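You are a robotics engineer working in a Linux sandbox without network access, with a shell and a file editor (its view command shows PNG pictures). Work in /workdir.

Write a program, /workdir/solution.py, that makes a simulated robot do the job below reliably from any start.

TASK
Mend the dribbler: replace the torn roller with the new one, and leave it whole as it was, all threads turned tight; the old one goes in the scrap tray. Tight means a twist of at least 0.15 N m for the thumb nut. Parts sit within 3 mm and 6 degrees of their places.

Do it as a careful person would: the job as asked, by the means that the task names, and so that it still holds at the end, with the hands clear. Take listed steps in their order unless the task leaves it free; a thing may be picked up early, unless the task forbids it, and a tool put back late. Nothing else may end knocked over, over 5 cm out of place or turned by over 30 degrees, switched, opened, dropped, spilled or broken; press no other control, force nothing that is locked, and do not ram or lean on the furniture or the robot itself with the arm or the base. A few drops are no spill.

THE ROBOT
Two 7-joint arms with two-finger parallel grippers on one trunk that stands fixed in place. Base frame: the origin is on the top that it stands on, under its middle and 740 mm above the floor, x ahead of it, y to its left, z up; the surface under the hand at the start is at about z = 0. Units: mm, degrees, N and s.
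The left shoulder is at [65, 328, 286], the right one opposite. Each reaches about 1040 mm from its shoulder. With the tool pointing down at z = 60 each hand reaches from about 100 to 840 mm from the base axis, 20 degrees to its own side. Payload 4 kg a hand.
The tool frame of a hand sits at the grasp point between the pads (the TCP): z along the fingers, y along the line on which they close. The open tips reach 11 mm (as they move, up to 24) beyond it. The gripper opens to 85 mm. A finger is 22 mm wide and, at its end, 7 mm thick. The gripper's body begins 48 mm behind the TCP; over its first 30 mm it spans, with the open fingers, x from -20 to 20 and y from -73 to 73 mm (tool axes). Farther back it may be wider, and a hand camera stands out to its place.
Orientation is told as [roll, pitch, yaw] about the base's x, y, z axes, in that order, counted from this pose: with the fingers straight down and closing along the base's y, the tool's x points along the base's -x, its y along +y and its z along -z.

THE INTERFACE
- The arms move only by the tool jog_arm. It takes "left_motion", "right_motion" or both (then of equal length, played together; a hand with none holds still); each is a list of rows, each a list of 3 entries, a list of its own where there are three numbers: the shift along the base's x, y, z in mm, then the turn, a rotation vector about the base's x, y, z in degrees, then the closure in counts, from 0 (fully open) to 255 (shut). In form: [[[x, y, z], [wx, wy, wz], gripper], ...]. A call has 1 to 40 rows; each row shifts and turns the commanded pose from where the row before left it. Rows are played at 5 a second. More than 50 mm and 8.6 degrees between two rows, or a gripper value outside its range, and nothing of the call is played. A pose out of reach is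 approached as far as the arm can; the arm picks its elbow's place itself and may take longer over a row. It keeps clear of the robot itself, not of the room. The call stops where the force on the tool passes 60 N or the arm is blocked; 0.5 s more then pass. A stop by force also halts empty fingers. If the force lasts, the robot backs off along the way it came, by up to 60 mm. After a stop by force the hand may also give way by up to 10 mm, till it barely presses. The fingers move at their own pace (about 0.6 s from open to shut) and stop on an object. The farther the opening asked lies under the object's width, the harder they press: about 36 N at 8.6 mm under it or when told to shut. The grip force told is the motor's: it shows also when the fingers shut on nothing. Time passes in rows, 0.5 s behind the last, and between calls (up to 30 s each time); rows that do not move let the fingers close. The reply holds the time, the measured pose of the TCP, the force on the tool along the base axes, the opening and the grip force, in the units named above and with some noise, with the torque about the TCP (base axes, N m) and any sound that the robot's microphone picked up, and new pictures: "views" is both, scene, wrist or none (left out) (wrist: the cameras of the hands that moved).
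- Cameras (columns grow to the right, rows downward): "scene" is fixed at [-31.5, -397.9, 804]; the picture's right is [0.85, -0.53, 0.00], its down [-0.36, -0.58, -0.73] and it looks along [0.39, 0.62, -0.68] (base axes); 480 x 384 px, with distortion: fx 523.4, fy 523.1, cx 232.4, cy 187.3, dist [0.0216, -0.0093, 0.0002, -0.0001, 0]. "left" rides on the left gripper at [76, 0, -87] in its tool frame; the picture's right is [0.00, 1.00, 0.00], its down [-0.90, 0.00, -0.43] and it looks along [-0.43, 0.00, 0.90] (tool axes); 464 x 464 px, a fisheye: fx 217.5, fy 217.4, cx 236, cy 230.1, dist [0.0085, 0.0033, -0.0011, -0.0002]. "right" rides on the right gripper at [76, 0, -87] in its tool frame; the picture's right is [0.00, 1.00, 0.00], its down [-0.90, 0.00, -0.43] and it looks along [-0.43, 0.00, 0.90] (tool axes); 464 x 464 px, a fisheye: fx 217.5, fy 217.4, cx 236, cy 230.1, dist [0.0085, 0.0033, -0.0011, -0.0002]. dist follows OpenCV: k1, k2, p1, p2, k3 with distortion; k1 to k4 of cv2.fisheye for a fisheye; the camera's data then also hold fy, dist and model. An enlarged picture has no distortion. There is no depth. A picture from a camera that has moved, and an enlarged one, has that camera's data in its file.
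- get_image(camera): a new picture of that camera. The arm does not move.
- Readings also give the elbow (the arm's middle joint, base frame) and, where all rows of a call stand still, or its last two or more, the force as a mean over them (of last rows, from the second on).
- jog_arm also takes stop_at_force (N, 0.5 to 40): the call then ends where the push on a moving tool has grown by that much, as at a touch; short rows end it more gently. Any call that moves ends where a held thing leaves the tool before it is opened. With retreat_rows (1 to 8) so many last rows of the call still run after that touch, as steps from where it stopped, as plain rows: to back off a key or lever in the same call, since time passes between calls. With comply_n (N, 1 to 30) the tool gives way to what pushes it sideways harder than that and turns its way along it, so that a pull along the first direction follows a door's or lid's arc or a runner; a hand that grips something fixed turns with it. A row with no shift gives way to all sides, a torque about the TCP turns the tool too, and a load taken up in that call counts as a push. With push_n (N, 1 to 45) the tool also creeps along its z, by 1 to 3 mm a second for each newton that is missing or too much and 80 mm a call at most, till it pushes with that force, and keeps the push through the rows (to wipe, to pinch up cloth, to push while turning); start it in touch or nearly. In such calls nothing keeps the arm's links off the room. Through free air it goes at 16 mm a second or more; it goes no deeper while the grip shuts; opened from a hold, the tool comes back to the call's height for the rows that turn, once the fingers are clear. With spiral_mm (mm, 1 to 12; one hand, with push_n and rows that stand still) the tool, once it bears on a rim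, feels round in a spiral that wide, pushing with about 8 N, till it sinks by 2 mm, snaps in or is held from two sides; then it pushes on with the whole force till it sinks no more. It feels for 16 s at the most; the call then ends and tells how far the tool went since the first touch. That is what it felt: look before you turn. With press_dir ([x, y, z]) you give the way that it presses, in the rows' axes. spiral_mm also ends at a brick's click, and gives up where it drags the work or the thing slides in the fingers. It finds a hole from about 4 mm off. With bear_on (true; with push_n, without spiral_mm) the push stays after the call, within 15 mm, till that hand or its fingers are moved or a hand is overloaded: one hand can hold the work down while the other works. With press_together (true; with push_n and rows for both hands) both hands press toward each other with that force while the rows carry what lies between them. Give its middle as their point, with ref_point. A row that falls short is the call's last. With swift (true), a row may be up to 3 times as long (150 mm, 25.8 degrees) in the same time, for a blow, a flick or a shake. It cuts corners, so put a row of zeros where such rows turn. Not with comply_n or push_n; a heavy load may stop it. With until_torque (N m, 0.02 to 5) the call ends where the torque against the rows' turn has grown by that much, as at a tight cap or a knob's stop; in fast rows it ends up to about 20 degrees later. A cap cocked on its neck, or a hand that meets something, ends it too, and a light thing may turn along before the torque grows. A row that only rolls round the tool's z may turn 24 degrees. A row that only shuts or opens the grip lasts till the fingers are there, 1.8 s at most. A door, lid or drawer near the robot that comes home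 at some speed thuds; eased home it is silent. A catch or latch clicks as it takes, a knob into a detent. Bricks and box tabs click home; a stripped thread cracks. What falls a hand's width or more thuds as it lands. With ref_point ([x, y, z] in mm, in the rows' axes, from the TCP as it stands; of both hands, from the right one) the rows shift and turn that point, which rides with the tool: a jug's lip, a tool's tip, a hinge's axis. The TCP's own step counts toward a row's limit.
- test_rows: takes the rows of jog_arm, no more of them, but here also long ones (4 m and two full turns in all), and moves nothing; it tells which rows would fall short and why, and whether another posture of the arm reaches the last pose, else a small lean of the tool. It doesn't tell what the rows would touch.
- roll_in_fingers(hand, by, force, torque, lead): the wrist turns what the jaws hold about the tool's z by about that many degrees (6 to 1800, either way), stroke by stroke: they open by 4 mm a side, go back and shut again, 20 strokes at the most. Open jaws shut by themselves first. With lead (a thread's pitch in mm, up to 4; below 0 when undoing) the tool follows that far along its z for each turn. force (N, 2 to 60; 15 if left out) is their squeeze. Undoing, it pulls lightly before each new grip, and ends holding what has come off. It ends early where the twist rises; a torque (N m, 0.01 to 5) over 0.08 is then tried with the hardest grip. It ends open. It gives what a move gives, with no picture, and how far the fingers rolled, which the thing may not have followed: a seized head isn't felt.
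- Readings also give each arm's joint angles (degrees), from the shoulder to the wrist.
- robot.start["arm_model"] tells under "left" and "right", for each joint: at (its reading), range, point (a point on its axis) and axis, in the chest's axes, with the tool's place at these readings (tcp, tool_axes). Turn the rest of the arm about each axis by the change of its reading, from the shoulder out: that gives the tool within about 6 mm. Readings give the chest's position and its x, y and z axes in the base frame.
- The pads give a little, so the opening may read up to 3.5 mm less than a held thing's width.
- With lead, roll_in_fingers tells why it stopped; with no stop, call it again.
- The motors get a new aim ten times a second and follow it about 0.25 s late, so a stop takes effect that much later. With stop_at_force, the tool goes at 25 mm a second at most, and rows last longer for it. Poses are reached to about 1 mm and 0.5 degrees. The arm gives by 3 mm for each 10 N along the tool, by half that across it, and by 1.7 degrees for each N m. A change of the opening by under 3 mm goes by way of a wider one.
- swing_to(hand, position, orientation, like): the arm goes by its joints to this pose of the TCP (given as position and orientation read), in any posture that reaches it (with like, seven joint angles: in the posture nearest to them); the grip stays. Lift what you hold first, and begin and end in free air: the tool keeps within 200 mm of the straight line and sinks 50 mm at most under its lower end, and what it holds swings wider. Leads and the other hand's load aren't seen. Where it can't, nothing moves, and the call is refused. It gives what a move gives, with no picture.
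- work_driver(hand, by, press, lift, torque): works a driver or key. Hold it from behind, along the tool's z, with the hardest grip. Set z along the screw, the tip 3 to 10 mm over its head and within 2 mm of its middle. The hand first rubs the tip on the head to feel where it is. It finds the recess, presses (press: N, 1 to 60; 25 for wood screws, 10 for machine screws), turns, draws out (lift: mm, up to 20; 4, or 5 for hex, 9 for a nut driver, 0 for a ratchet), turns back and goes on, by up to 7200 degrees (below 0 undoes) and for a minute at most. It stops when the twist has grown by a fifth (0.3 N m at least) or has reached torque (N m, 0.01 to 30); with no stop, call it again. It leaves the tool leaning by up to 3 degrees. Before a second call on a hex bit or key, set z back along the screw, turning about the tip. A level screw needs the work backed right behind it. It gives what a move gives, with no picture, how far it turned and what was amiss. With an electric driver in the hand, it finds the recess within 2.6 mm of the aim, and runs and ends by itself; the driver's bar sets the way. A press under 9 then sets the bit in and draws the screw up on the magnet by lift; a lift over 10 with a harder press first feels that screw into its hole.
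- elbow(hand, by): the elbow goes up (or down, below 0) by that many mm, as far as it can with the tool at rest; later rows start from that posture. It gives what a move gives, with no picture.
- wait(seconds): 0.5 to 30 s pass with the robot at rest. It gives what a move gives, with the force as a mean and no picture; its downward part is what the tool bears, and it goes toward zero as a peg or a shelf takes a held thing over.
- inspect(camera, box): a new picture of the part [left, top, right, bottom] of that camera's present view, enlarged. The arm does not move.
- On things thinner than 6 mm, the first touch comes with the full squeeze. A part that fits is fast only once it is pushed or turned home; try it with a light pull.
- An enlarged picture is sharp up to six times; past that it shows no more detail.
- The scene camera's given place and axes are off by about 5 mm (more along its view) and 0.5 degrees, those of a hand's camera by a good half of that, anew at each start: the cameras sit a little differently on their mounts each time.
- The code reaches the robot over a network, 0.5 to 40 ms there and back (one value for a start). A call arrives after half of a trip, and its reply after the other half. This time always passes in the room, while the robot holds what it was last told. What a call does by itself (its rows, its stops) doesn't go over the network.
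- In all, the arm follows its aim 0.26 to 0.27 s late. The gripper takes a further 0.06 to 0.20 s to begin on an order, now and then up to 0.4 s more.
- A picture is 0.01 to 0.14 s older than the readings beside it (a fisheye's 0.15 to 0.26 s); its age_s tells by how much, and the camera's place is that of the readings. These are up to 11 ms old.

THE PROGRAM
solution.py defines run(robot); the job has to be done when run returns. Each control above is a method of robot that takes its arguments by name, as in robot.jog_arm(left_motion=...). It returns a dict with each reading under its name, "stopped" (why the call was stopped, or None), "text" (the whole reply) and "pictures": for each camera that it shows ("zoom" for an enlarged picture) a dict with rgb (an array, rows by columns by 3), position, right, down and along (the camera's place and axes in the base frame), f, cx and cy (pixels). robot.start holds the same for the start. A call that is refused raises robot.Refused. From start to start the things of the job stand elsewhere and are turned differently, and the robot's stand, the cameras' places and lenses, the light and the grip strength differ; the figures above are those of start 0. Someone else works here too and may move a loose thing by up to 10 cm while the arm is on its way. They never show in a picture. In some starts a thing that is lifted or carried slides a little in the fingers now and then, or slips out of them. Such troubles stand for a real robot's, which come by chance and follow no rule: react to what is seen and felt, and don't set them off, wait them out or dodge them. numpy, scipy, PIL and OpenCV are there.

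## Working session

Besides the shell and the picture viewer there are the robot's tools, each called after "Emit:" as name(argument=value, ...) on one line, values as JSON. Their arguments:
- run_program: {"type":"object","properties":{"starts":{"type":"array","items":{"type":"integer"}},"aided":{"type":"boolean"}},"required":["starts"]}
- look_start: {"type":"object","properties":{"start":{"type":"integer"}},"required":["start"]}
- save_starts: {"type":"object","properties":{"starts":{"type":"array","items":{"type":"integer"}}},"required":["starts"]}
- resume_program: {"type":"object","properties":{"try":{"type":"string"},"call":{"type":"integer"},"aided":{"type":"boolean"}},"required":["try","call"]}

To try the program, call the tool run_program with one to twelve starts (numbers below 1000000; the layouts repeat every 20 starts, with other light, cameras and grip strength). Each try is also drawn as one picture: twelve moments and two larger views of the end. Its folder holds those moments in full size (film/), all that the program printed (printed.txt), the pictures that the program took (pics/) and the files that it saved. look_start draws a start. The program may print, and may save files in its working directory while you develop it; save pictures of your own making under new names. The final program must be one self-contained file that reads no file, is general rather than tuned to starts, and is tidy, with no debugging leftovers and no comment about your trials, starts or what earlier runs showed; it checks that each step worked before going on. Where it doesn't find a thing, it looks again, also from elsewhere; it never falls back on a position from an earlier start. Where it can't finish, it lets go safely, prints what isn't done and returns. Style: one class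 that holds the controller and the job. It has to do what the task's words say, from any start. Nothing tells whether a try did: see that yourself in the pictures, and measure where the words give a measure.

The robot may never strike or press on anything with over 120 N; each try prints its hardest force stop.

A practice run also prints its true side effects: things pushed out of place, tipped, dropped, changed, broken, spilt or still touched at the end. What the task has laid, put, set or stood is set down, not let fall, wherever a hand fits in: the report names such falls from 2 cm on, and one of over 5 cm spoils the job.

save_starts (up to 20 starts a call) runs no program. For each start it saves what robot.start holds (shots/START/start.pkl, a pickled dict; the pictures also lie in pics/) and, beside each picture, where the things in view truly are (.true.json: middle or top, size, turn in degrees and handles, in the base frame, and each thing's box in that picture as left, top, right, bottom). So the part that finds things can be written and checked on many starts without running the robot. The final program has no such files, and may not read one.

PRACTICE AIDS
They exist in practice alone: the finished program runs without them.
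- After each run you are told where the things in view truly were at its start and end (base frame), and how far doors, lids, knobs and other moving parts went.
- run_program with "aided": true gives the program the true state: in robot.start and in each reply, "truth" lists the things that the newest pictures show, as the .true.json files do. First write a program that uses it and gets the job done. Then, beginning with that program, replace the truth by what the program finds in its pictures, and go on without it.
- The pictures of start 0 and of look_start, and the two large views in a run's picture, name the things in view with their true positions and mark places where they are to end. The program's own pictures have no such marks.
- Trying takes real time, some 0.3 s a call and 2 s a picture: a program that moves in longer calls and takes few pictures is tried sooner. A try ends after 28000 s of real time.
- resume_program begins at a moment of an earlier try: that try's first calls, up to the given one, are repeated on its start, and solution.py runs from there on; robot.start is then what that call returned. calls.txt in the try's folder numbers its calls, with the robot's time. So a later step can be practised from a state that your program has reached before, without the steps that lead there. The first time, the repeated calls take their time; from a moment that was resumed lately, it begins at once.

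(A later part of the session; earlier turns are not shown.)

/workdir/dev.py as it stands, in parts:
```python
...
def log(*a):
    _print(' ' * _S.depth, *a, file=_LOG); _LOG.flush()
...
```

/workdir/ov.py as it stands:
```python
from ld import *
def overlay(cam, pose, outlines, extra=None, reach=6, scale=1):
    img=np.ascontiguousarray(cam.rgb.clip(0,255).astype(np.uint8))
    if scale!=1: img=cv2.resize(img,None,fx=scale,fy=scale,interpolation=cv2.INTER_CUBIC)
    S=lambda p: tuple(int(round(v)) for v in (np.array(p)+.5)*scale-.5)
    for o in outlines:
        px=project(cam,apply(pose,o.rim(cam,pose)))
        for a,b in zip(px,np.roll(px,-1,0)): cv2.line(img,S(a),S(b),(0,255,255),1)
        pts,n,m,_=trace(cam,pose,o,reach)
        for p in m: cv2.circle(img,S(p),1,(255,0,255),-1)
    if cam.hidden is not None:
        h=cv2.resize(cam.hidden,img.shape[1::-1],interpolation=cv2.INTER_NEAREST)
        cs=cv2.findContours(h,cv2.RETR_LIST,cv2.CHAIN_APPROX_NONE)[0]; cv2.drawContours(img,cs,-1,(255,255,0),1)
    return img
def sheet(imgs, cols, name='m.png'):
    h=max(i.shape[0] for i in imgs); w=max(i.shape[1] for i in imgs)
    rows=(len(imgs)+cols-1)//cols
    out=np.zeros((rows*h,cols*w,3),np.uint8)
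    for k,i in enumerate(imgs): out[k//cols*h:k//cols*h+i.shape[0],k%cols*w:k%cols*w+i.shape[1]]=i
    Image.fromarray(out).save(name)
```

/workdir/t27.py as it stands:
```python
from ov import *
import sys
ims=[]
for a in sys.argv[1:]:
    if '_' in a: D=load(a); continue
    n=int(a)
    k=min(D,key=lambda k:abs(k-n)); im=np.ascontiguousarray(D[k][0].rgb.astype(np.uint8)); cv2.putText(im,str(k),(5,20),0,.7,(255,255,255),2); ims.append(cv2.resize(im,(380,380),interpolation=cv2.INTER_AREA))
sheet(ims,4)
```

Emit:
run_program(starts=[0,1,2,4,10,12,13,16], aided=true)

```text
start 0: the program ran to its end; ended at 1343 s after 758 calls; force stops 0; side effects: none; picture: runs/026_start0/film.png
truly, at the start (base frame, mm): new roller middle [471.0, 82.0, 9.0], turned 40.0 degrees; bearing bridge middle [360.0, 100.0, 58.0], turned -90.0 degrees; thumb nut middle [372.0, 146.0, 62.0], turned -90.0 degrees; thumb nut middle [372.0, 54.0, 62.0], turned -90.0 degrees; torn roller middle [349.0, 100.0, 40.0], turned -90.0 degrees; scrap top [445.0, -135.0, 4.0], turned -90.0 degrees; roller rest middle [300.0, -90.0, 6.0], turned -90.0 degrees; scrap tray middle [445.0, -135.0, 15.0], turned -90.0 degrees; leaflet middle [612.0, 301.0, 133.0], turned -91.0 degrees
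truly, at the end (base frame, mm): new roller middle [474.0, 84.0, 9.0], turned 44.0 degrees; bearing bridge middle [104.0, 180.0, 18.0], turned 30.0 degrees; thumb nut middle [335.0, 86.0, 16.0], turned 127.0 degrees; thumb nut middle [497.0, -38.0, 7.0], turned 161.0 degrees; torn roller middle [448.0, -137.0, 13.0], turned 89.0 degrees; scrap top [445.0, -136.0, 4.0], turned -90.0 degrees; scrap tray middle [445.0, -136.0, 15.0], turned -90.0 degrees; roller rest middle [300.0, -90.0, 6.0], turned -90.0 degrees
[605 t=1114] FAILED bridge calls 161 605 the step failed every time
[643 t=1173] OK torn roller calls 617 643 tries 1
[675 t=1218] OK torn roller calls 648 675 tries 1
[707 t=1272] OK torn roller calls 680 707 tries 1
[738 t=1314] OK torn roller calls 712 738 tries 1

start 1: the program ran to its end; ended at 898 s after 503 calls; force stops 0; side effects: none; picture: runs/026_start1/film.png
truly, at the start (base frame, mm): new roller middle [228.0, 89.0, 9.0], turned 142.0 degrees; bearing bridge middle [360.0, 100.0, 58.0], turned -90.0 degrees; thumb nut middle [372.0, 146.0, 62.0], turned -90.0 degrees; thumb nut middle [372.0, 54.0, 62.0], turned -90.0 degrees; torn roller middle [349.0, 100.0, 40.0], turned -90.0 degrees; scrap top [445.0, -135.0, 4.0], turned -90.0 degrees; leaflet middle [560.0, 250.0, 133.0], turned -98.0 degrees; scrap tray middle [445.0, -135.0, 15.0], turned -90.0 degrees; roller rest middle [183.0, -25.0, 6.0], turned -99.0 degrees
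truly, at the end (base frame, mm): new roller middle [198.0, 69.0, 9.0], turned 136.0 degrees; bearing bridge middle [256.0, 30.0, 13.0], turned 101.0 degrees; thumb nut middle [250.0, 160.0, 7.0], turned -82.0 degrees; thumb nut middle [341.0, -39.0, 7.0], turned -83.0 degrees; torn roller middle [446.0, -135.0, 13.0], turned -90.0 degrees; scrap top [445.0, -136.0, 4.0], turned -90.0 degrees; scrap tray middle [445.0, -136.0, 15.0], turned -90.0 degrees; roller rest middle [173.0, -29.0, 6.0], turned -97.0 degrees; leaflet middle [560.0, 251.0, 133.0], turned -97.0 degrees
[186 t=367] OK bridge calls 167 186 tries 1
[230 t=454] FAILED bridge calls 192 230 the bridge cannot be put down
[271 t=522] OK torn roller calls 265 271 tries 1
[302 t=564] OK torn roller calls 276 302 tries 1
[376 t=670] OK torn roller calls 307 376 tries 2
[483 t=863] OK torn roller calls 381 483 tries 3

start 2: the program ran to its end; ended at 2500 s after 1536 calls; force stops 0; side effects: none; picture: runs/026_start2/film.png
truly, at the start (base frame, mm): new roller middle [382.0, 10.0, 9.0], turned 153.0 degrees; bearing bridge middle [325.0, -99.0, 58.0], turned -45.0 degrees; thumb nut middle [301.0, -58.0, 62.0], turned -45.0 degrees; thumb nut middle [366.0, -123.0, 62.0], turned -45.0 degrees; torn roller middle [318.0, -107.0, 40.0], turned -45.0 degrees; scrap top [552.0, -205.0, 4.0], turned -45.0 degrees; leaflet middle [424.0, 151.0, 133.0], turned -51.0 degrees; roller rest middle [417.0, -276.0, 6.0], turned -45.0 degrees; scrap tray middle [552.0, -205.0, 15.0], turned -45.0 degrees
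truly, at the end (base frame, mm): new roller middle [382.0, 10.0, 9.0], turned 153.0 degrees; bearing bridge middle [342.0, -378.0, 13.0], turned 11.0 degrees; thumb nut middle [180.0, -60.0, 7.0], turned -176.0 degrees; thumb nut middle [410.0, -59.0, 7.0], turned 154.0 degrees; torn roller middle [552.0, -204.0, 13.0], turned -45.0 degrees; scrap top [552.0, -205.0, 4.0], turned -45.0 degrees; scrap tray middle [552.0, -205.0, 15.0], turned -45.0 degrees; roller rest middle [417.0, -275.0, 6.0], turned -45.0 degrees; leaflet middle [424.0, 151.0, 133.0], turned -51.0 degrees
[193 t=388] OK bridge calls 173 193 tries 1
[218 t=420] OK bridge calls 197 218 tries 1
[1345 t=2198] FAILED bridge calls 222 1345 the step failed every time
[1364 t=2239] (harness: the torn roller did not lie as it should in the fingers )
[1392 t=2276] OK torn roller calls 1364 1392 tries 1
[1423 t=2324] OK torn roller calls 1397 1423 tries 1
[1470 t=2399] OK torn roller calls 1428 1470 tries 2
[1516 t=2468] OK torn roller calls 1475 1516 tries 2

start 4: the program ran to its end; ended at 810 s after 424 calls; force stops 0; side effects: none; picture: runs/026_start4/film.png
truly, at the start (base frame, mm): new roller middle [244.0, 30.0, 9.0], turned -95.0 degrees; bearing bridge middle [360.0, 100.0, 58.0], turned -90.0 degrees; thumb nut middle [372.0, 146.0, 62.0], turned -90.0 degrees; thumb nut middle [372.0, 54.0, 62.0], turned -90.0 degrees; torn roller middle [349.0, 100.0, 40.0], turned -90.0 degrees; scrap top [445.0, -135.0, 4.0], turned -90.0 degrees; scrap tray middle [445.0, -135.0, 15.0], turned -90.0 degrees; leaflet middle [552.0, 204.0, 133.0], turned -98.0 degrees; roller rest middle [300.0, -90.0, 6.0], turned -90.0 degrees
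truly, at the end (base frame, mm): new roller middle [244.0, 30.0, 9.0], turned -95.0 degrees; bearing bridge middle [160.0, 200.0, 13.0], turned -46.0 degrees; thumb nut middle [190.0, 100.0, 7.0], turned -80.0 degrees; thumb nut middle [249.0, 141.0, 7.0], turned -83.0 degrees; torn roller middle [349.0, 100.0, 40.0], turned -90.0 degrees; scrap top [445.0, -135.0, 4.0], turned -90.0 degrees; roller rest middle [300.0, -90.0, 6.0], turned -90.0 degrees
[422 t=808] Traceback (most recent call last):
  File "solution.py", line 1684, in run
    m.persist(m.hold, BRIDGE, seat)
    ~~~~~~~~~^^^^^^^^^^^^^^^^^^^^^^
  File "solution.py", line 1245, in persist
    raise RuntimeError('the step failed every time')
RuntimeError: the step failed every time

start 10: the program ran to its end; ended at 745 s after 385 calls; force stops 0; side effects: none; picture: runs/026_start10/film.png
truly, at the start (base frame, mm): new roller middle [320.0, 86.0, 18.0], turned 84.0 degrees; bearing bridge middle [360.0, 100.0, 58.0], turned -90.0 degrees; thumb nut middle [372.0, 146.0, 62.0], turned -90.0 degrees; thumb nut middle [372.0, 54.0, 62.0], turned -90.0 degrees; torn roller middle [349.0, 100.0, 40.0], turned -90.0 degrees; scrap top [445.0, -135.0, 4.0], turned -90.0 degrees; leaflet middle [534.0, 278.0, 133.0], turned -87.0 degrees; roller rest middle [300.0, -90.0, 6.0], turned -90.0 degrees; scrap tray middle [445.0, -135.0, 15.0], turned -90.0 degrees
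truly, at the end (base frame, mm): new roller middle [320.0, 86.0, 18.0], turned 84.0 degrees; bearing bridge middle [360.0, 100.0, 58.0], turned -90.0 degrees; thumb nut middle [372.0, 146.0, 62.0], turned -90.0 degrees; thumb nut middle [-52.0, -81.0, 12.0], turned -168.0 degrees; torn roller middle [349.0, 100.0, 40.0], turned -90.0 degrees; scrap top [445.0, -135.0, 4.0], turned -90.0 degrees; roller rest middle [300.0, -90.0, 6.0], turned -90.0 degrees; scrap tray middle [445.0, -135.0, 15.0], turned -90.0 degrees
[383 t=744] Traceback (most recent call last):
  File "solution.py", line 1679, in run
    m.persist(m.take_nut_off, stud) if stud is m.studs[0] else (m.survey(), m.unscrew(stud))
    ~~~~~~~~~^^^^^^^^^^^^^^^^^^^^^^
  File "solution.py", line 1245, in persist
    raise RuntimeError('the step failed every time')
RuntimeError: the step failed every time

start 12: the program ran to its end; ended at 1271 s after 669 calls; force stops 0; side effects: none; picture: runs/026_start12/film.png
truly, at the start (base frame, mm): new roller middle [493.0, -121.0, 9.0], turned 166.0 degrees; bearing bridge middle [361.0, -134.0, 58.0], turned -45.0 degrees; thumb nut middle [337.0, -93.0, 62.0], turned -45.0 degrees; thumb nut middle [402.0, -158.0, 62.0], turned -45.0 degrees; torn roller middle [353.0, -142.0, 40.0], turned -45.0 degrees; scrap top [587.0, -240.0, 4.0], turned -45.0 degrees; leaflet middle [468.0, 117.0, 133.0], turned -44.0 degrees; roller rest middle [453.0, -311.0, 6.0], turned -45.0 degrees; scrap tray middle [587.0, -240.0, 15.0], turned -45.0 degrees
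truly, at the end (base frame, mm): new roller middle [493.0, -121.0, 9.0], turned 166.0 degrees; bearing bridge middle [312.0, -160.0, 39.0], turned -122.0 degrees; thumb nut middle [240.0, -60.0, 7.0], turned -34.0 degrees; thumb nut middle [460.0, -210.0, 7.0], turned -168.0 degrees; torn roller middle [353.0, -142.0, 40.0], turned -45.0 degrees; scrap top [587.0, -240.0, 4.0], turned -45.0 degrees; leaflet middle [474.0, 121.0, 133.0], turned -43.0 degrees; scrap tray middle [587.0, -240.0, 15.0], turned -45.0 degrees; roller rest middle [453.0, -311.0, 6.0], turned -45.0 degrees
[188 t=371] OK bridge calls 170 188 tries 1
[429 t=738] FAILED bridge calls 192 429 the step failed every time
[667 t=1264] Traceback (most recent call last):
  File "solution.py", line 1688, in run
    m.persist(m.take_torn_roller); m.roller_out = True
    ~~~~~~~~~^^^^^^^^^^^^^^^^^^^^
  File "solution.py", line 1245, in persist
    raise RuntimeError('the step failed every time')
RuntimeError: the step failed every time

start 13: the program ran to its end; ended at 1768 s after 1016 calls; force stops 0; side effects: none; picture: runs/026_start13/film.png
truly, at the start (base frame, mm): new roller middle [326.0, -30.0, 9.0], turned -179.0 degrees; bearing bridge middle [360.0, 100.0, 58.0], turned -90.0 degrees; thumb nut middle [372.0, 146.0, 62.0], turned -90.0 degrees; thumb nut middle [372.0, 54.0, 62.0], turned -90.0 degrees; torn roller middle [349.0, 100.0, 40.0], turned -90.0 degrees; scrap top [445.0, -135.0, 4.0], turned -90.0 degrees; leaflet middle [585.0, 185.0, 133.0], turned -85.0 degrees; scrap tray middle [445.0, -135.0, 15.0], turned -90.0 degrees; roller rest middle [300.0, -90.0, 6.0], turned -90.0 degrees
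truly, at the end (base frame, mm): new roller middle [326.0, -30.0, 9.0], turned -179.0 degrees; bearing bridge middle [134.0, 192.0, 13.0], turned 85.0 degrees; thumb nut middle [250.0, 135.0, 7.0], turned -79.0 degrees; thumb nut middle [250.0, 50.0, 7.0], turned -84.0 degrees; torn roller middle [445.0, -138.0, 13.0], turned 90.0 degrees; scrap top [446.0, -135.0, 4.0], turned -90.0 degrees; scrap tray middle [446.0, -135.0, 15.0], turned -90.0 degrees; roller rest middle [300.0, -90.0, 6.0], turned -90.0 degrees; leaflet middle [585.0, 185.0, 133.0], turned -85.0 degrees
[183 t=356] OK bridge calls 165 183 tries 1
[206 t=390] OK bridge calls 187 206 tries 1
[228 t=423] OK bridge calls 210 228 tries 1
[251 t=458] OK bridge calls 232 251 tries 1
[276 t=494] OK bridge calls 257 276 tries 1
[776 t=1370] FAILED bridge calls 280 776 the step failed every time
[830 t=1454] OK torn roller calls 788 830 tries 2
[938 t=1652] OK torn roller calls 835 938 tries 4
[949 t=1671] OK torn roller calls 943 949 tries 1
[996 t=1737] OK torn roller calls 954 996 tries 2

start 16: the program ran to its end; ended at 2410 s after 1508 calls; force stops 0; side effects: none; picture: runs/026_start16/film.png
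truly, at the start (base frame, mm): new roller middle [395.0, -17.0, 9.0], turned -176.0 degrees; bearing bridge middle [360.0, 100.0, 58.0], turned -90.0 degrees; thumb nut middle [372.0, 146.0, 62.0], turned -90.0 degrees; thumb nut middle [372.0, 54.0, 62.0], turned -90.0 degrees; torn roller middle [349.0, 100.0, 40.0], turned -90.0 degrees; scrap top [445.0, -135.0, 4.0], turned -90.0 degrees; scrap tray middle [445.0, -135.0, 15.0], turned -90.0 degrees; leaflet middle [621.0, 119.0, 133.0], turned -90.0 degrees; roller rest middle [300.0, -90.0, 6.0], turned -90.0 degrees
truly, at the end (base frame, mm): new roller middle [395.0, -25.0, 9.0], turned -176.0 degrees; bearing bridge middle [146.0, 58.0, 13.0], turned 98.0 degrees; thumb nut middle [248.0, 140.0, 7.0], turned -78.0 degrees; thumb nut middle [461.0, 51.0, 7.0], turned -87.0 degrees; torn roller middle [446.0, -136.0, 13.0], turned 90.0 degrees; scrap top [445.0, -135.0, 4.0], turned -90.0 degrees; scrap tray middle [445.0, -135.0, 15.0], turned -90.0 degrees; roller rest middle [300.0, -92.0, 6.0], turned -89.0 degrees; leaflet middle [621.0, 119.0, 133.0], turned -90.0 degrees
[184 t=362] OK bridge calls 166 184 tries 1
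[209 t=402] OK bridge calls 190 209 tries 1
[1284 t=2074] FAILED bridge calls 213 1284 the step failed every time
[1361 t=2198] OK torn roller calls 1298 1361 tries 2
[1432 t=2302] OK torn roller calls 1366 1432 tries 2
[1477 t=2365] OK torn roller calls 1437 1477 tries 2
[1488 t=2380] OK torn roller calls 1482 1488 tries 1
```

```bash
cd /workdir; cat > lg.sh <<'EOF'
#!/bin/sh
# lg.sh RUN FROM TO : condensed log
grep -v ' fit \[' runs/$1/log.txt | awk "/#$2 /,/#$3 /" | grep -v "out of reach, appr\|by.: 300\|inspect\|get_image\|> change_to right\|> survey\|> spot_part\|> find" | sed 's/ F \[[^]]*\] M \[[^]]*\]//; s/  */ /g' | cut -c1-${4:-170}
EOF
chmod +x lg.sh; cat > lh.sh <<'EOF'
#!/bin/sh
# lh.sh RUN FROM TO : headlines only
grep -v ' fit \[' runs/$1/log.txt | awk "/#$2 /,/#$3 /" | awk '/^ *#/{n=$1} /!!|TRUTH|> take |> lay|> park|INJECT|change_to left|held /{print n, $0} /> locate/{l=1} l&&/^ *=/{print n,"located",$0; l=0}' | sed 's/  */ /g' | cut -c1-${4:-150}
EOF
chmod +x lh.sh; ./lh.sh 026_start13 276 520
```

```text
#276 !! OK bridge calls 257 276 tries 1
#278 held [-1.43 -0.47 35.61] [ -0.1 0.3 -179.77] world [250.16 125.35 34.79] [0.1 0.3 0.57]
#278 TRUTH bearing bridge [250.0, 125.0, 46.0] -89.0 0
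#278 INJECTED drop of bridge row 7 of 10
#290 located = [284.58 110.33 25.3 ] [ -0.32 0.62 -169.96]
#290 TRUTH bearing bridge [285.0, 111.0, 13.0] -80.0 180
#295 > take bridge [284.58 110.33 25.3 ] [ -0.32 0.62 -169.96] [284.5 110.27 33.3 ] [ 0.62 0.32 -79.95]
#298 > park
#302 > lay [155.57 170.82 38.92] [-47.82 -0.12 -79.95]
#317 located = [128.95 167.16 25.96] [ -0.07 -0.43 -168.24]
#317 TRUTH bearing bridge [128.0, 167.0, 13.0] -78.0 180
#322 > take bridge [128.95 167.16 25.96] [ -0.07 -0.43 -168.24] [129.01 167.16 33.96] [ -0.43 0.07 -78.24]
#325 > park
#329 > lay [156.33 172.17 39.8 ] [-47.97 -0.02 -78.24]
#345 located = [121.66 164.18 25.29] [ 0.44 0.05 12.27]
#345 TRUTH bearing bridge [121.0, 164.0, 13.0] -78.0 180
#350 > take bridge [121.66 164.18 25.29] [ 0.44 0.05 12.27] [121.68 164.12 33.29] [ -0.05 0.44 -77.73]
#353 > park
#357 > lay [155.52 161.28 38.9 ] [ 48.15 0.24 102.27]
#373 located = [127.54 155.56 25.79] [ -0.08 -0.44 -168.15]
#373 TRUTH bearing bridge [127.0, 156.0, 13.0] 102.0 180
#378 > take bridge [127.54 155.56 25.79] [ -0.08 -0.44 -168.15] [127.6 155.56 33.79] [ -0.44 0.08 -78.15]
#381 > park
#385 > lay [156.75 171.28 39.97] [-48.16 0.12 -78.15]
#389 !! Trying again: the bridge cannot be taken squarely.
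#400 located = [122.98 164.77 25.76] [ -0. -0.4 -168.07]
#400 TRUTH bearing bridge [123.0, 165.0, 13.0] 102.0 180
#406 > take bridge [122.98 164.77 25.76] [ -0. -0.4 -168.07] [123.03 164.78 33.75] [ -0.4 0. -78.07]
#409 > park
#413 > lay [156.68 171.2 39.95] [-47.9 -0.03 -78.07]
#428 located = [119.6 165.1 25.64] [ -0.14 -0.39 -173. ]
#428 TRUTH bearing bridge [119.0, 165.0, 13.0] 97.0 180
#433 > take bridge [119.6 165.1 25.64] [ -0.14 -0.39 -173. ] [119.66 165.08 33.64] [ -0.39 0.14 -83.01]
#436 > park
#440 > lay [144.02 145.43 39.22] [ -47.91 0.05 -128.01]
#455 located = [116.51 168.44 25.64] [ 0.03 0.08 142.33]
#455 TRUTH bearing bridge [116.0, 168.0, 13.0] 52.0 180
#460 > take bridge [116.51 168.44 25.64] [ 0.03 0.08 142.33] [116.5 168.45 33.64] [ 0.08 -0.03 -127.67]
#463 > park
#467 > lay [155.73 170.8 39. ] [-48.18 0.15 -82.67]
#482 located = [120.74 166.18 25.52] [ -0.15 -0.78 -171.88]
#482 TRUTH bearing bridge [120.0, 166.0, 13.0] 98.0 180
#487 > take bridge [120.74 166.18 25.52] [ -0.15 -0.78 -171.88] [120.85 166.18 33.51] [ -0.78 0.15 -81.88]
#490 > park
#494 > lay [155.96 170.33 39.15] [-48.12 0.1 -81.88]
#498 !! Trying again: the bridge cannot be taken squarely.
#509 located = [115. 168.62 25.64] [ -0.05 -0.65 175.12]
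#509 TRUTH bearing bridge [115.0, 169.0, 13.0] 85.0 180
#515 > take bridge [115. 168.62 25.64] [ -0.05 -0.65 175.12] [115.09 168.61 33.64] [ -0.65 0.05 -94.88]
#518 > park
```

```bash
cd /workdir && grep -v ' fit \[' runs/026_start13/log.txt | awk "/#294 /,/#307 /" | cut -c1-230; python3 t27.py 026_start13 283 294 302 308 314 317 329 341
```

```text
   #294 521 2r  [283.7, 109.7, 75.5] [0.8, 0.3, -80.0] F [0.29, 0.01, 0.03] M [0.03, 0.02, -0.01] w 56.3 j7 32.6 ez 610 
   #295 inspect {'camera': 'right', 'box': [156, 149, 320, 313]}
   > take bridge [284.58 110.33  25.3 ] [  -0.32    0.62 -169.96] [284.5  110.27  33.3 ] [  0.62   0.32 -79.95]
    #296 524 9r {'stop_at_force': 4} [284.9, 110.1, 32.6] [0.8, 0.2, -80.0] F [0.0, -1.5, 0.7] M [0.0, 0.0, 0.01] w 56.3 j7 32.1 ez 584 
    #297 525 1r  [285.0, 110.2, 32.9] [0.8, 0.2, -80.0] F [-0.19, -0.13, 0.17] M [0.0, 0.02, 0.04] w 46.0 j7 32.1 ez 584 
    #298 527 5r {'stop_at_force': 15} [284.5, 110.2, 57.7] [0.8, 0.3, -80.0] F [-0.1, 0.2, 0.0] M [0.02, -0.01, -0.01] w 46.0 j7 32.2 ez 599 
 > park
  > free_place
   #299 test_rows every row is in reach
   = [155.57 170.82  38.92] [-47.82  -0.12 -79.95]
  > carry [155.57 170.82  38.92] [-47.82  -0.12 -79.95]
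   #300 533 18r  [156.0, 171.0, 74.9] [-47.7, -0.1, -80.1] F [-0.2, 0.1, -0.6] M [0.0, 0.0, 0.0] w 46.0 j7 41.7 ez 455 
  #301 534 2r  [156.1, 170.9, 75.0] [-47.6, -0.1, -80.1] F [0.05, 0.02, -0.49] M [0.03, -0.04, 0.01] w 46.0 j7 41.7 ez 455 
  #302 inspect {'camera': 'right', 'box': [248, 170, 387, 309]}
  > lay [155.57 170.82  38.92] [-47.82  -0.12 -79.95]
   #303 535 2r  [155.5, 170.5, 56.9] [-47.6, -0.1, -80.1] F [-0.2, 0.2, 0.3] M [0.0, 0.01, 0.01] w 46.0 j7 42.5 ez 449 
   #304 538 12r {'stop_at_force': 3.0} [155.8, 171.1, 35.8] [-47.6, -0.1, -80.1] F [0.5, -0.9, 0.7] M [0.03, 0.01, -0.01] w 46.0 j7 43.4 ez 432 stopped in row 11 (right hand): the force on the tool changed by as much as was asked;
   #305 539 1r  [155.7, 171.5, 36.3] [-47.6, 0.0, -80.1] F [-1.09, 0.03, 2.09] M [0.03, -0.05, 0.01] w 56.7 j7 43.4 ez 432 
   #306 540 4r  [189.0, 176.6, 66.0] [-47.8, -0.3, -80.2] F [-0.5, -1.0, -0.2] M [-0.02, -0.02, -0.02] w 56.7 j7 42.1 ez 436 
 > fetch bridge [360.09  99.95  46.  ] [ 0.  0. -0.] [360.09  99.95  46.  ] [ 0.  0. -0.]
  > find bridge [360.09  99.95  46.  ] [ 0.  0. -0.]
   > survey 40 -50 0
    #307 542 7r  [189.0, 176.3, 115.8] [-0.2, 0.1, -80.3] F [0.0, 0.0, -0.6] M [0.04, 0.02, 0.0] w 56.7 j7 20.0 ez 610 
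```

View /workdir/m.png

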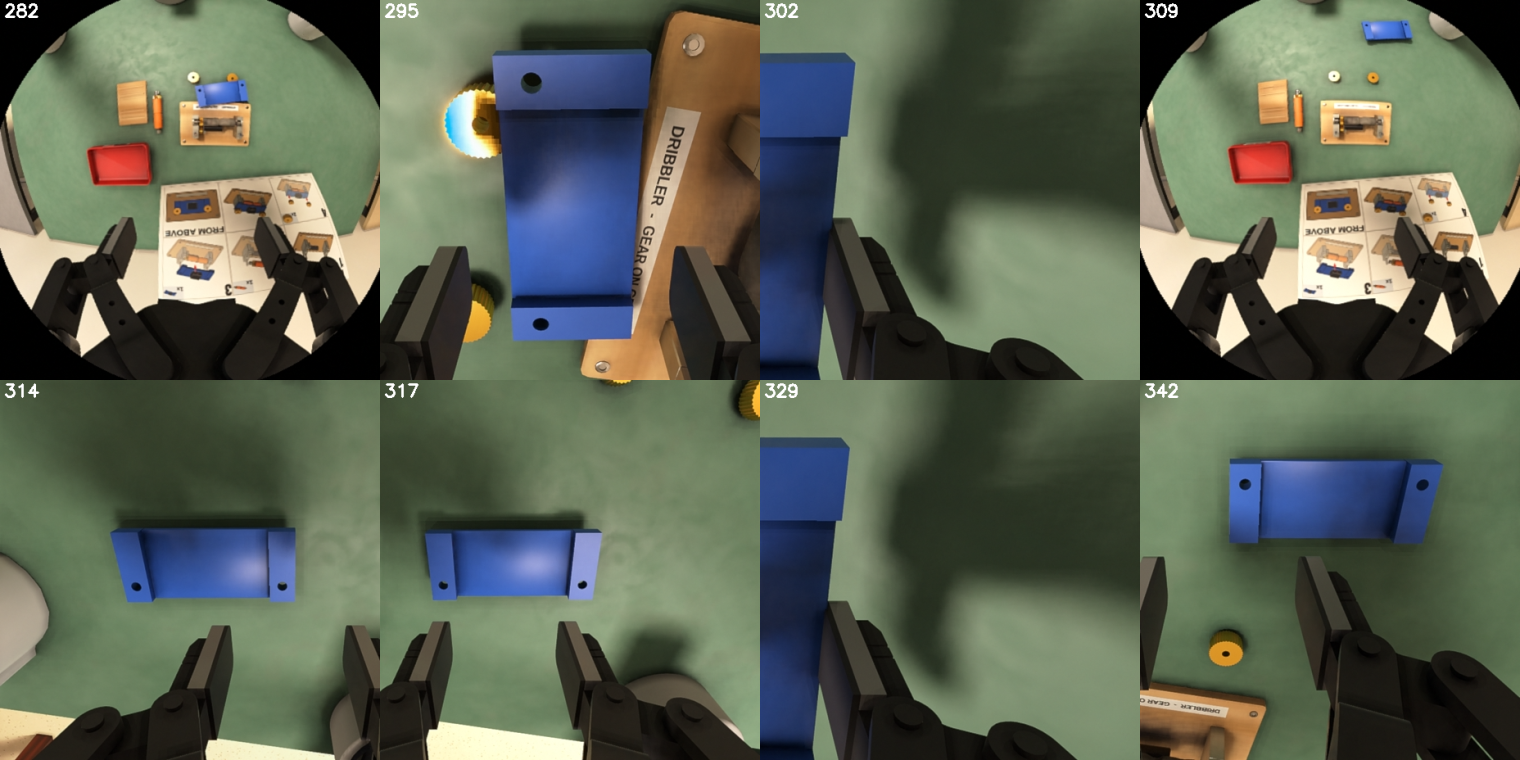

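```bash
cd /workdir && echo 0; ./lh.sh 026_start0 158 330 130; echo 1; ./lh.sh 026_start1 188 240 130; echo 12;  ./lh.sh 026_start12 190 330 130; echo 4;  ./lh.sh 026_start4 120 260 130
```

```text
0
#159 INJECTED drop of bridge row 4 of 13
#172 located = [231.46 111.07 25.99] [ -0.17 -0.02 -20.78]
#172 TRUTH bearing bridge [361.0, 99.0, 90.0] -90.0 0
#177 > take bridge [231.46 111.07 25.99] [ -0.17 -0.02 -20.78] [231.46 111.09 33.99] [ 0.02 -0.17 -110.78]
#180 > park
#184 > lay [216.32 122.24 39.86] [ 47.88 0. 114.22]
#200 located = [180.56 108.3 25.66] [ -0.29 -0.2 -155.84]
#200 TRUTH bearing bridge [361.0, 99.0, 90.0] -90.0 0
#205 > take bridge [180.56 108.3 25.66] [ -0.29 -0.2 -155.84] [180.6 108.28 33.66] [ 0.2 -0.29 114.16]
#208 > park
#212 > lay [205.64 118.63 38.98] [48.1 0.25 69.16]
#227 located = [174.29 129.39 25.75] [ -0.25 -0.15 162.32]
#227 TRUTH bearing bridge [361.0, 99.0, 90.0] -90.0 0
#232 > take bridge [174.29 129.39 25.75] [ -0.25 -0.15 162.32] [174.3 129.35 33.75] [ -0.15 0.25 -107.68]
#235 > park
#239 > lay [196.9 139.53 39.86] [ -48.05 -0.05 -107.68]
#254 located = [163.95 150.25 25.72] [ -0.22 -0.33 162.61]
#254 TRUTH bearing bridge [361.0, 99.0, 90.0] -90.0 0
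#259 > take bridge [163.95 150.25 25.72] [ -0.22 -0.33 162.61] [163.99 150.2 33.72] [ -0.33 0.22 -107.39]
#262 > park
#266 > lay [175.43 149.03 38.76] [ -47.97 0.04 -107.39]
#270 !! Trying again: the bridge cannot be taken squarely.
#281 located = [141.97 159.15 25.61] [ -0.07 -0.28 163.37]
#281 TRUTH bearing bridge [361.0, 99.0, 90.0] -90.0 0
#286 > take bridge [141.97 159.15 25.61] [ -0.07 -0.28 163.37] [142. 159.13 33.61] [ -0.28 0.07 -106.63]
#289 > park
#293 > lay [155.09 159.13 38.49] [ -48.02 -0.1 -106.63]
#323 !! Trying again: the bridge is not where it seemed to be.
1
#188 held [ 0.9 0.07 35.42] [ 0.01 -0.59 -179.95] world [362.9 100.41 83.88] [ -0.18 -33.29 0.24]
#188 TRUTH bearing bridge [356.0, 100.0, 93.0] -90.0 33
#190 INJECTED drop of bridge row 4 of 18
#202 located = [295.02 41.95 25.31] [ -1.29 -58.54 -175.54]
#202 TRUTH bearing bridge [284.0, 42.0, 18.0] -86.0 120
#207 > take bridge [295.02 41.95 25.31] [ -1.29 -58.54 -175.54] [265.77 40.15 32. ] [ 0.79 -31.46 2.94]
#210 > park
#230 !! FAILED bridge calls 192 230 the bridge cannot be put down
#230 TRUTH bearing bridge [315.0, -196.0, 61.0] -131.0 29
#238 > take torn roller [348.93 100.04 40. ] [ 0. 0. -90.] [348.93 100.04 57. ] [ 0. 0. -90.]
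12
#190 held [ 0.44 0.02 35.5 ] [ -0.01 -0.51 -179.83] world [ 361.22 -134.29 80.02] [-8.79 0.97 44.91]
#190 TRUTH bearing bridge [360.0, -133.0, 92.0] -45.0 9
#190 INJECTED drop of bridge row 2 of 5
#203 located = [ 325.55 -157.46 30.37] [ 31.35 -3.28 -22.56]
#203 TRUTH bearing bridge [323.0, -163.0, 40.0] -111.0 31
#215 !! Trying again: the hand did not get to [ 300. -206. 120.].
#226 located = [ 325.4 -158.13 28.8 ] [ 31.24 -2.49 -22.47]
#226 TRUTH bearing bridge [323.0, -163.0, 40.0] -111.0 31
#238 !! Trying again: the hand did not get to [ 301. -207. 118.].
#249 located = [ 326.03 -157.73 30. ] [ 31.08 -3.05 -22.55]
#249 TRUTH bearing bridge [323.0, -163.0, 40.0] -111.0 31
#261 !! Trying again: the hand did not get to [ 301. -206. 120.].
#273 located = [ 325.34 -157.73 30.26] [ 31.57 -3.33 -22.47]
#273 TRUTH bearing bridge [323.0, -163.0, 40.0] -111.0 31
#287 !! Trying again: the hand did not get to [ 300. -207. 120.].
#298 located = [ 325.43 -158.08 29.1 ] [ 31.3 -2.62 -22.51]
#298 TRUTH bearing bridge [323.0, -163.0, 40.0] -111.0 31
#310 !! Trying again: the hand did not get to [ 301. -207. 119.].
#322 located = [ 325.18 -157.28 30.85] [ 31.41 -3.1 -22.5 ]
#322 TRUTH bearing bridge [323.0, -163.0, 40.0] -111.0 31
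4
#131 located = [360.16 99.12 46.54] [ 0.01 0.71 -0.19]
#131 TRUTH bearing bridge [360.0, 99.0, 58.0] -90.0 0
#136 > take bridge [360.16 99.12 46.54] [ 0.01 0.71 -0.19] [360.6 99.11 81.54] [ -0.01 -0.71 179.81]
#139 > park
#143 > lay [159.54 199.9 35.15] [ 0.42 0.11 -135.19]
#156 !! Trying again: the bridge is not where it seemed to be.
#163 !! Trying again: the bridge is not where it seemed to be.
#170 !! Trying again: the bridge is not where it seemed to be.
#190 > change_to left
#207 !! Trying again: the bridge is not to be seen.
#229 > change_to left
#243 !! Trying again: the bridge is not to be seen.
```

```bash
cd /workdir && echo 2; ./lh.sh 026_start2 220 310 130; echo 16; ./lh.sh 026_start16 211 300 130; echo 10;  ./lh.sh 026_start10 60 200 130
```

```text
2
#220 held [-0.31 0.28 35.2 ] [ 0.17 0.48 -179.79] world [ 333.06 -263.27 26.54] [ 0.44 -2.82 11.5 ]
#220 TRUTH bearing bridge [332.0, -263.0, 38.0] -78.0 3
#220 INJECTED drop of bridge row 9 of 13
#232 located = [ 289.48 -170.53 25.85] [-0.82 0.65 53.97]
#232 TRUTH bearing bridge [290.0, -171.0, 13.0] -36.0 180
#237 > take bridge [ 289.48 -170.53 25.85] [-0.82 0.65 53.97] [ 289.44 -170.39 33.85] [ 0.65 0.82 143.98]
#240 > park
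#244 > lay [ 351.26 -415.79 39.14] [ -48.05 -0.06 -171.02]
#260 located = [ 345.06 -377.17 25.96] [ 0.27 0.51 99.33]
#260 TRUTH bearing bridge [345.0, -378.0, 13.0] 9.0 180
#265 > take bridge [ 345.06 -377.17 25.96] [ 0.27 0.51 99.33] [ 345.09 -377.09 33.96] [ 0.51 -0.27 -170.67]
#268 > park
#272 > lay [ 350.64 -415.73 38.98] [ -48.11 0.11 -170.67]
#287 located = [ 344.88 -380.58 26.03] [ 0.07 0.5 99.38]
#287 TRUTH bearing bridge [345.0, -381.0, 13.0] 9.0 180
#292 > take bridge [ 344.88 -380.58 26.03] [ 0.07 0.5 99.38] [ 344.88 -380.5 34.03] [ 0.5 -0.07 -170.62]
#295 > park
#299 > lay [ 349.53 -416.48 39.47] [ -48.2 0.21 -170.62]
16
#211 held [ 0.97 -1.26 37.17] [ -0.08 -1.4 179.6 ] world [346.43 84.78 69.2 ] [-32.2 -24.88 50.19]
#211 TRUTH bearing bridge [339.0, 84.0, 78.0] -54.0 38
#211 INJECTED drop of bridge row 11 of 13
#223 located = [250.49 82.31 25.68] [ -0.09 -1.19 -170.63]
#223 TRUTH bearing bridge [250.0, 82.0, 13.0] -80.0 180
#228 > take bridge [250.49 82.31 25.68] [ -0.09 -1.19 -170.63] [250.65 82.32 33.68] [ -1.19 0.09 -80.64]
#231 > park
#235 > lay [215.61 101.24 38.98] [-48.01 0.03 -80.64]
#250 located = [186.37 97.32 25.63] [ 0.21 -0.63 -166.25]
#250 TRUTH bearing bridge [186.0, 97.0, 13.0] -76.0 180
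#256 > take bridge [186.37 97.32 25.63] [ 0.21 -0.63 -166.25] [186.45 97.37 33.63] [ -0.63 -0.21 -76.25]
#259 > park
#263 > lay [206.06 50.75 39.3 ] [-47.87 0.12 -76.25]
#278 located = [172.87 43.85 25.75] [ -0.04 -0.74 -166.56]
#278 TRUTH bearing bridge [173.0, 44.0, 13.0] -76.0 180
#283 > take bridge [172.87 43.85 25.75] [ -0.04 -0.74 -166.56] [172.97 43.87 33.74] [ -0.74 0.04 -76.56]
#286 > park
#290 > lay [205.63 51.55 39.07] [-48.06 -0.05 -76.56]
10
#60 > park
#62 #62 138 12r [309.7, 52.3, 93.0] [0.3, 0.2, -8.7] F [0.1, 0.5, -1.0] M [-0.01, 0.02, 0.01] w 0.0 j7 68.9 ez 543 stopped in row 
#62 !! Trying again: the thumb nut slipped out of the fingers.
#86 > change_to left
#102 !! Trying again: the thumb nut is not to be seen.
#123 > change_to left
#137 !! Trying again: the thumb nut is not to be seen.
#158 > change_to left
#172 !! Trying again: the thumb nut is not to be seen.
#194 > change_to left
```

```bash
cd /workdir && ./lg.sh 026_start1 206 231 200; ./lg.sh 026_start12 203 216 250; python3 t27.py 026_start1 194 202 207 214 218 222 026_start12 196 203
```

```text
 #206 401 2r [243.0, 37.7, 67.8] [0.8, -31.7, 2.7] w 46.4 j7 26.4 ez 599 
 > take bridge [295.02 41.95 25.31] [ -1.29 -58.54 -175.54] [265.77 40.15 32. ] [ 0.79 -31.46 2.94]
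 #208 404 9r {'stop_at_force': 4} [265.4, 39.4, 31.0] [0.8, -31.7, 2.7] w 46.4 j7 21.8 ez 576 
 #209 405 1r [265.2, 39.7, 31.2] [1.1, -31.5, 2.9] w 29.9 j7 21.7 ez 577 
 #210 407 5r {'stop_at_force': 15} [265.6, 40.6, 56.4] [1.1, -31.5, 2.9] w 29.9 j7 26.8 ez 596 
 > park
 > free_place
 #211 test_rows every row is in reach
 = [166.67 210.37 41.36] [-0.07 60. 2.94]
 > carry [166.67 210.37 41.36] [-0.07 60. 2.94]
 #212 414 23r [167.4, 210.6, 79.8] [0.3, 59.9, 3.3] w 29.9 j7 106.4 ez 302 
 #213 415 2r [167.5, 210.5, 79.9] [0.2, 59.9, 3.3] w 29.9 j7 106.4 ez 302 
 > free_place
 #215 test_rows every row is in reach
 = [116.67 180.38 41.36] [-0.07 60. 3.02]
 > carry [116.67 180.38 41.36] [-0.07 60. 3.02]
 #216 422 23r [116.5, 180.7, 79.7] [0.1, 60.1, 3.1] w 29.9 j7 101.6 ez 306 
 #217 423 2r [116.4, 180.7, 79.8] [0.1, 60.0, 3.2] w 29.9 j7 101.6 ez 306 
 > free_place
 #219 test_rows every row is in reach
 = [ 304.99 -144.45 41.36] [ -0.07 60. -41.97]
 > carry [ 304.99 -144.45 41.36] [ -0.07 60. -41.97]
 #220 434 40r [305.4, -145.2, 80.2] [0.0, 60.0, -42.1] w 29.9 j7 107.3 ez 372 
 #221 435 2r [305.3, -145.1, 80.3] [0.0, 59.9, -42.1] w 29.9 j7 107.3 ez 372 
 > free_place
 #223 test_rows every row is in reach
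 = [296.67 -99.62 41.36] [-0.07 60. 3.01]
 > carry [296.67 -99.62 41.36] [-0.07 60. 3.01]
 #224 444 25r [297.5, -99.7, 81.0] [0.2, 60.0, 3.3] w 29.9 j7 124.7 ez 370 
 #225 444 2r [297.6, -99.7, 81.1] [0.2, 59.9, 3.3] w 29.9 j7 124.7 ez 375 
 > free_place
 #227 test_rows every row is in reach
 = [ 324.99 -204.45 41.36] [ -0.07 60. -41.94]
 > carry [ 324.99 -204.45 41.36] [ -0.07 60. -41.94]
 #228 453 26r [325.1, -204.7, 79.9] [0.1, 60.1, -41.7] w 29.9 j7 113.8 ez 385 
 #229 454 2r [325.2, -204.8, 80.0] [0.1, 60.0, -41.7] w 29.9 j7 113.8 ez 382 
 !! FAILED bridge calls 192 230 the bridge cannot be put down
 TRUTH bearing bridge [315.0, -196.0, 61.0] -131.0 29
 #231 456 9r [324.5, -204.5, 116.5] [-0.1, 0.0, -41.9] w 29.9 j7 74.4 ez 658 
 = [ 325.55 -157.46 30.37] [ 31.35 -3.28 -22.56]
 TRUTH bearing bridge [323.0, -163.0, 40.0] -111.0 31
 > plan_grasp bridge [ 325.55 -157.46 30.37] [ 31.35 -3.28 -22.56] [ 360.84 -134.3 46. ] [ 0. 0. 45.]
 #204 test_rows right hand would fall short: row 8, 9, 10, 11, 12 (row 8: joint 4 at its end (1 is at the shoulder); short by 1.0 mm and 8.0 degrees; no clear posture
 #205 test_rows right hand would fall short: row 15, 16, 17, 18, 19 (row 15: joint 4 at its end (1 is at the shoulder); short by 0.0 mm and 3.0 degrees; no clear post
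 #206 test_rows right hand would fall short: row 8, 9, 10, 11, 12 (row 8: joint 4 at its end (1 is at the shoulder); short by 1.0 mm and 8.0 degrees; no clear posture
 #207 test_rows right hand would fall short: row 15, 16, 17, 18, 19 (row 15: joint 4 at its end (1 is at the shoulder); short by 0.0 mm and 3.0 degrees; no clear post
 #208 test_rows right hand would fall short: row 8, 9, 10, 11, 12 (row 8: joint 4 at its end (1 is at the shoulder); short by 1.0 mm and 8.0 degrees; no clear posture
 #209 test_rows right hand would fall short: row 15, 16, 17, 18, 19 (row 15: joint 4 at its end (1 is at the shoulder); short by 0.0 mm and 3.0 degrees; no clear post
 #210 test_rows right hand would fall short: row 8, 9, 10, 11, 12 (row 8: joint 4 at its end (1 is at the shoulder); short by 1.0 mm and 8.0 degrees; no clear posture
 #211 test_rows right hand would fall short: row 15, 16, 17, 18, 19 (row 15: joint 4 at its end (1 is at the shoulder); short by 0.0 mm and 3.0 degrees; no clear post
 = [ 316.98 -173.62 60.21] [-31.35 3.28 157.44] 46
 #212 402 25r [302.8, -202.8, 120.9] [-28.3, 3.2, 174.7] w 46.4 j7 51.6 ez 684 
 #213 403 4r [303.1, -202.7, 121.0] [-28.8, 3.3, 174.0] w 46.4 j7 45.5 ez 682 
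 #214 404 4r [303.1, -202.8, 120.9] [-28.7, 3.3, 173.2] w 46.4 j7 30.1 ez 670 
 #215 411 24r [321.6, -155.8, 115.6] [0.3, 0.1, -17.9] w 46.4 j7 68.2 ez 583 
 !! Trying again: the hand did not get to [ 300. -206. 120.].
 > fetch bridge [ 360.84 -134.3 46. ] [ 0. 0. 45.] [ 360.84 -134.3 46. ] [ 0. 0. 45.]
```

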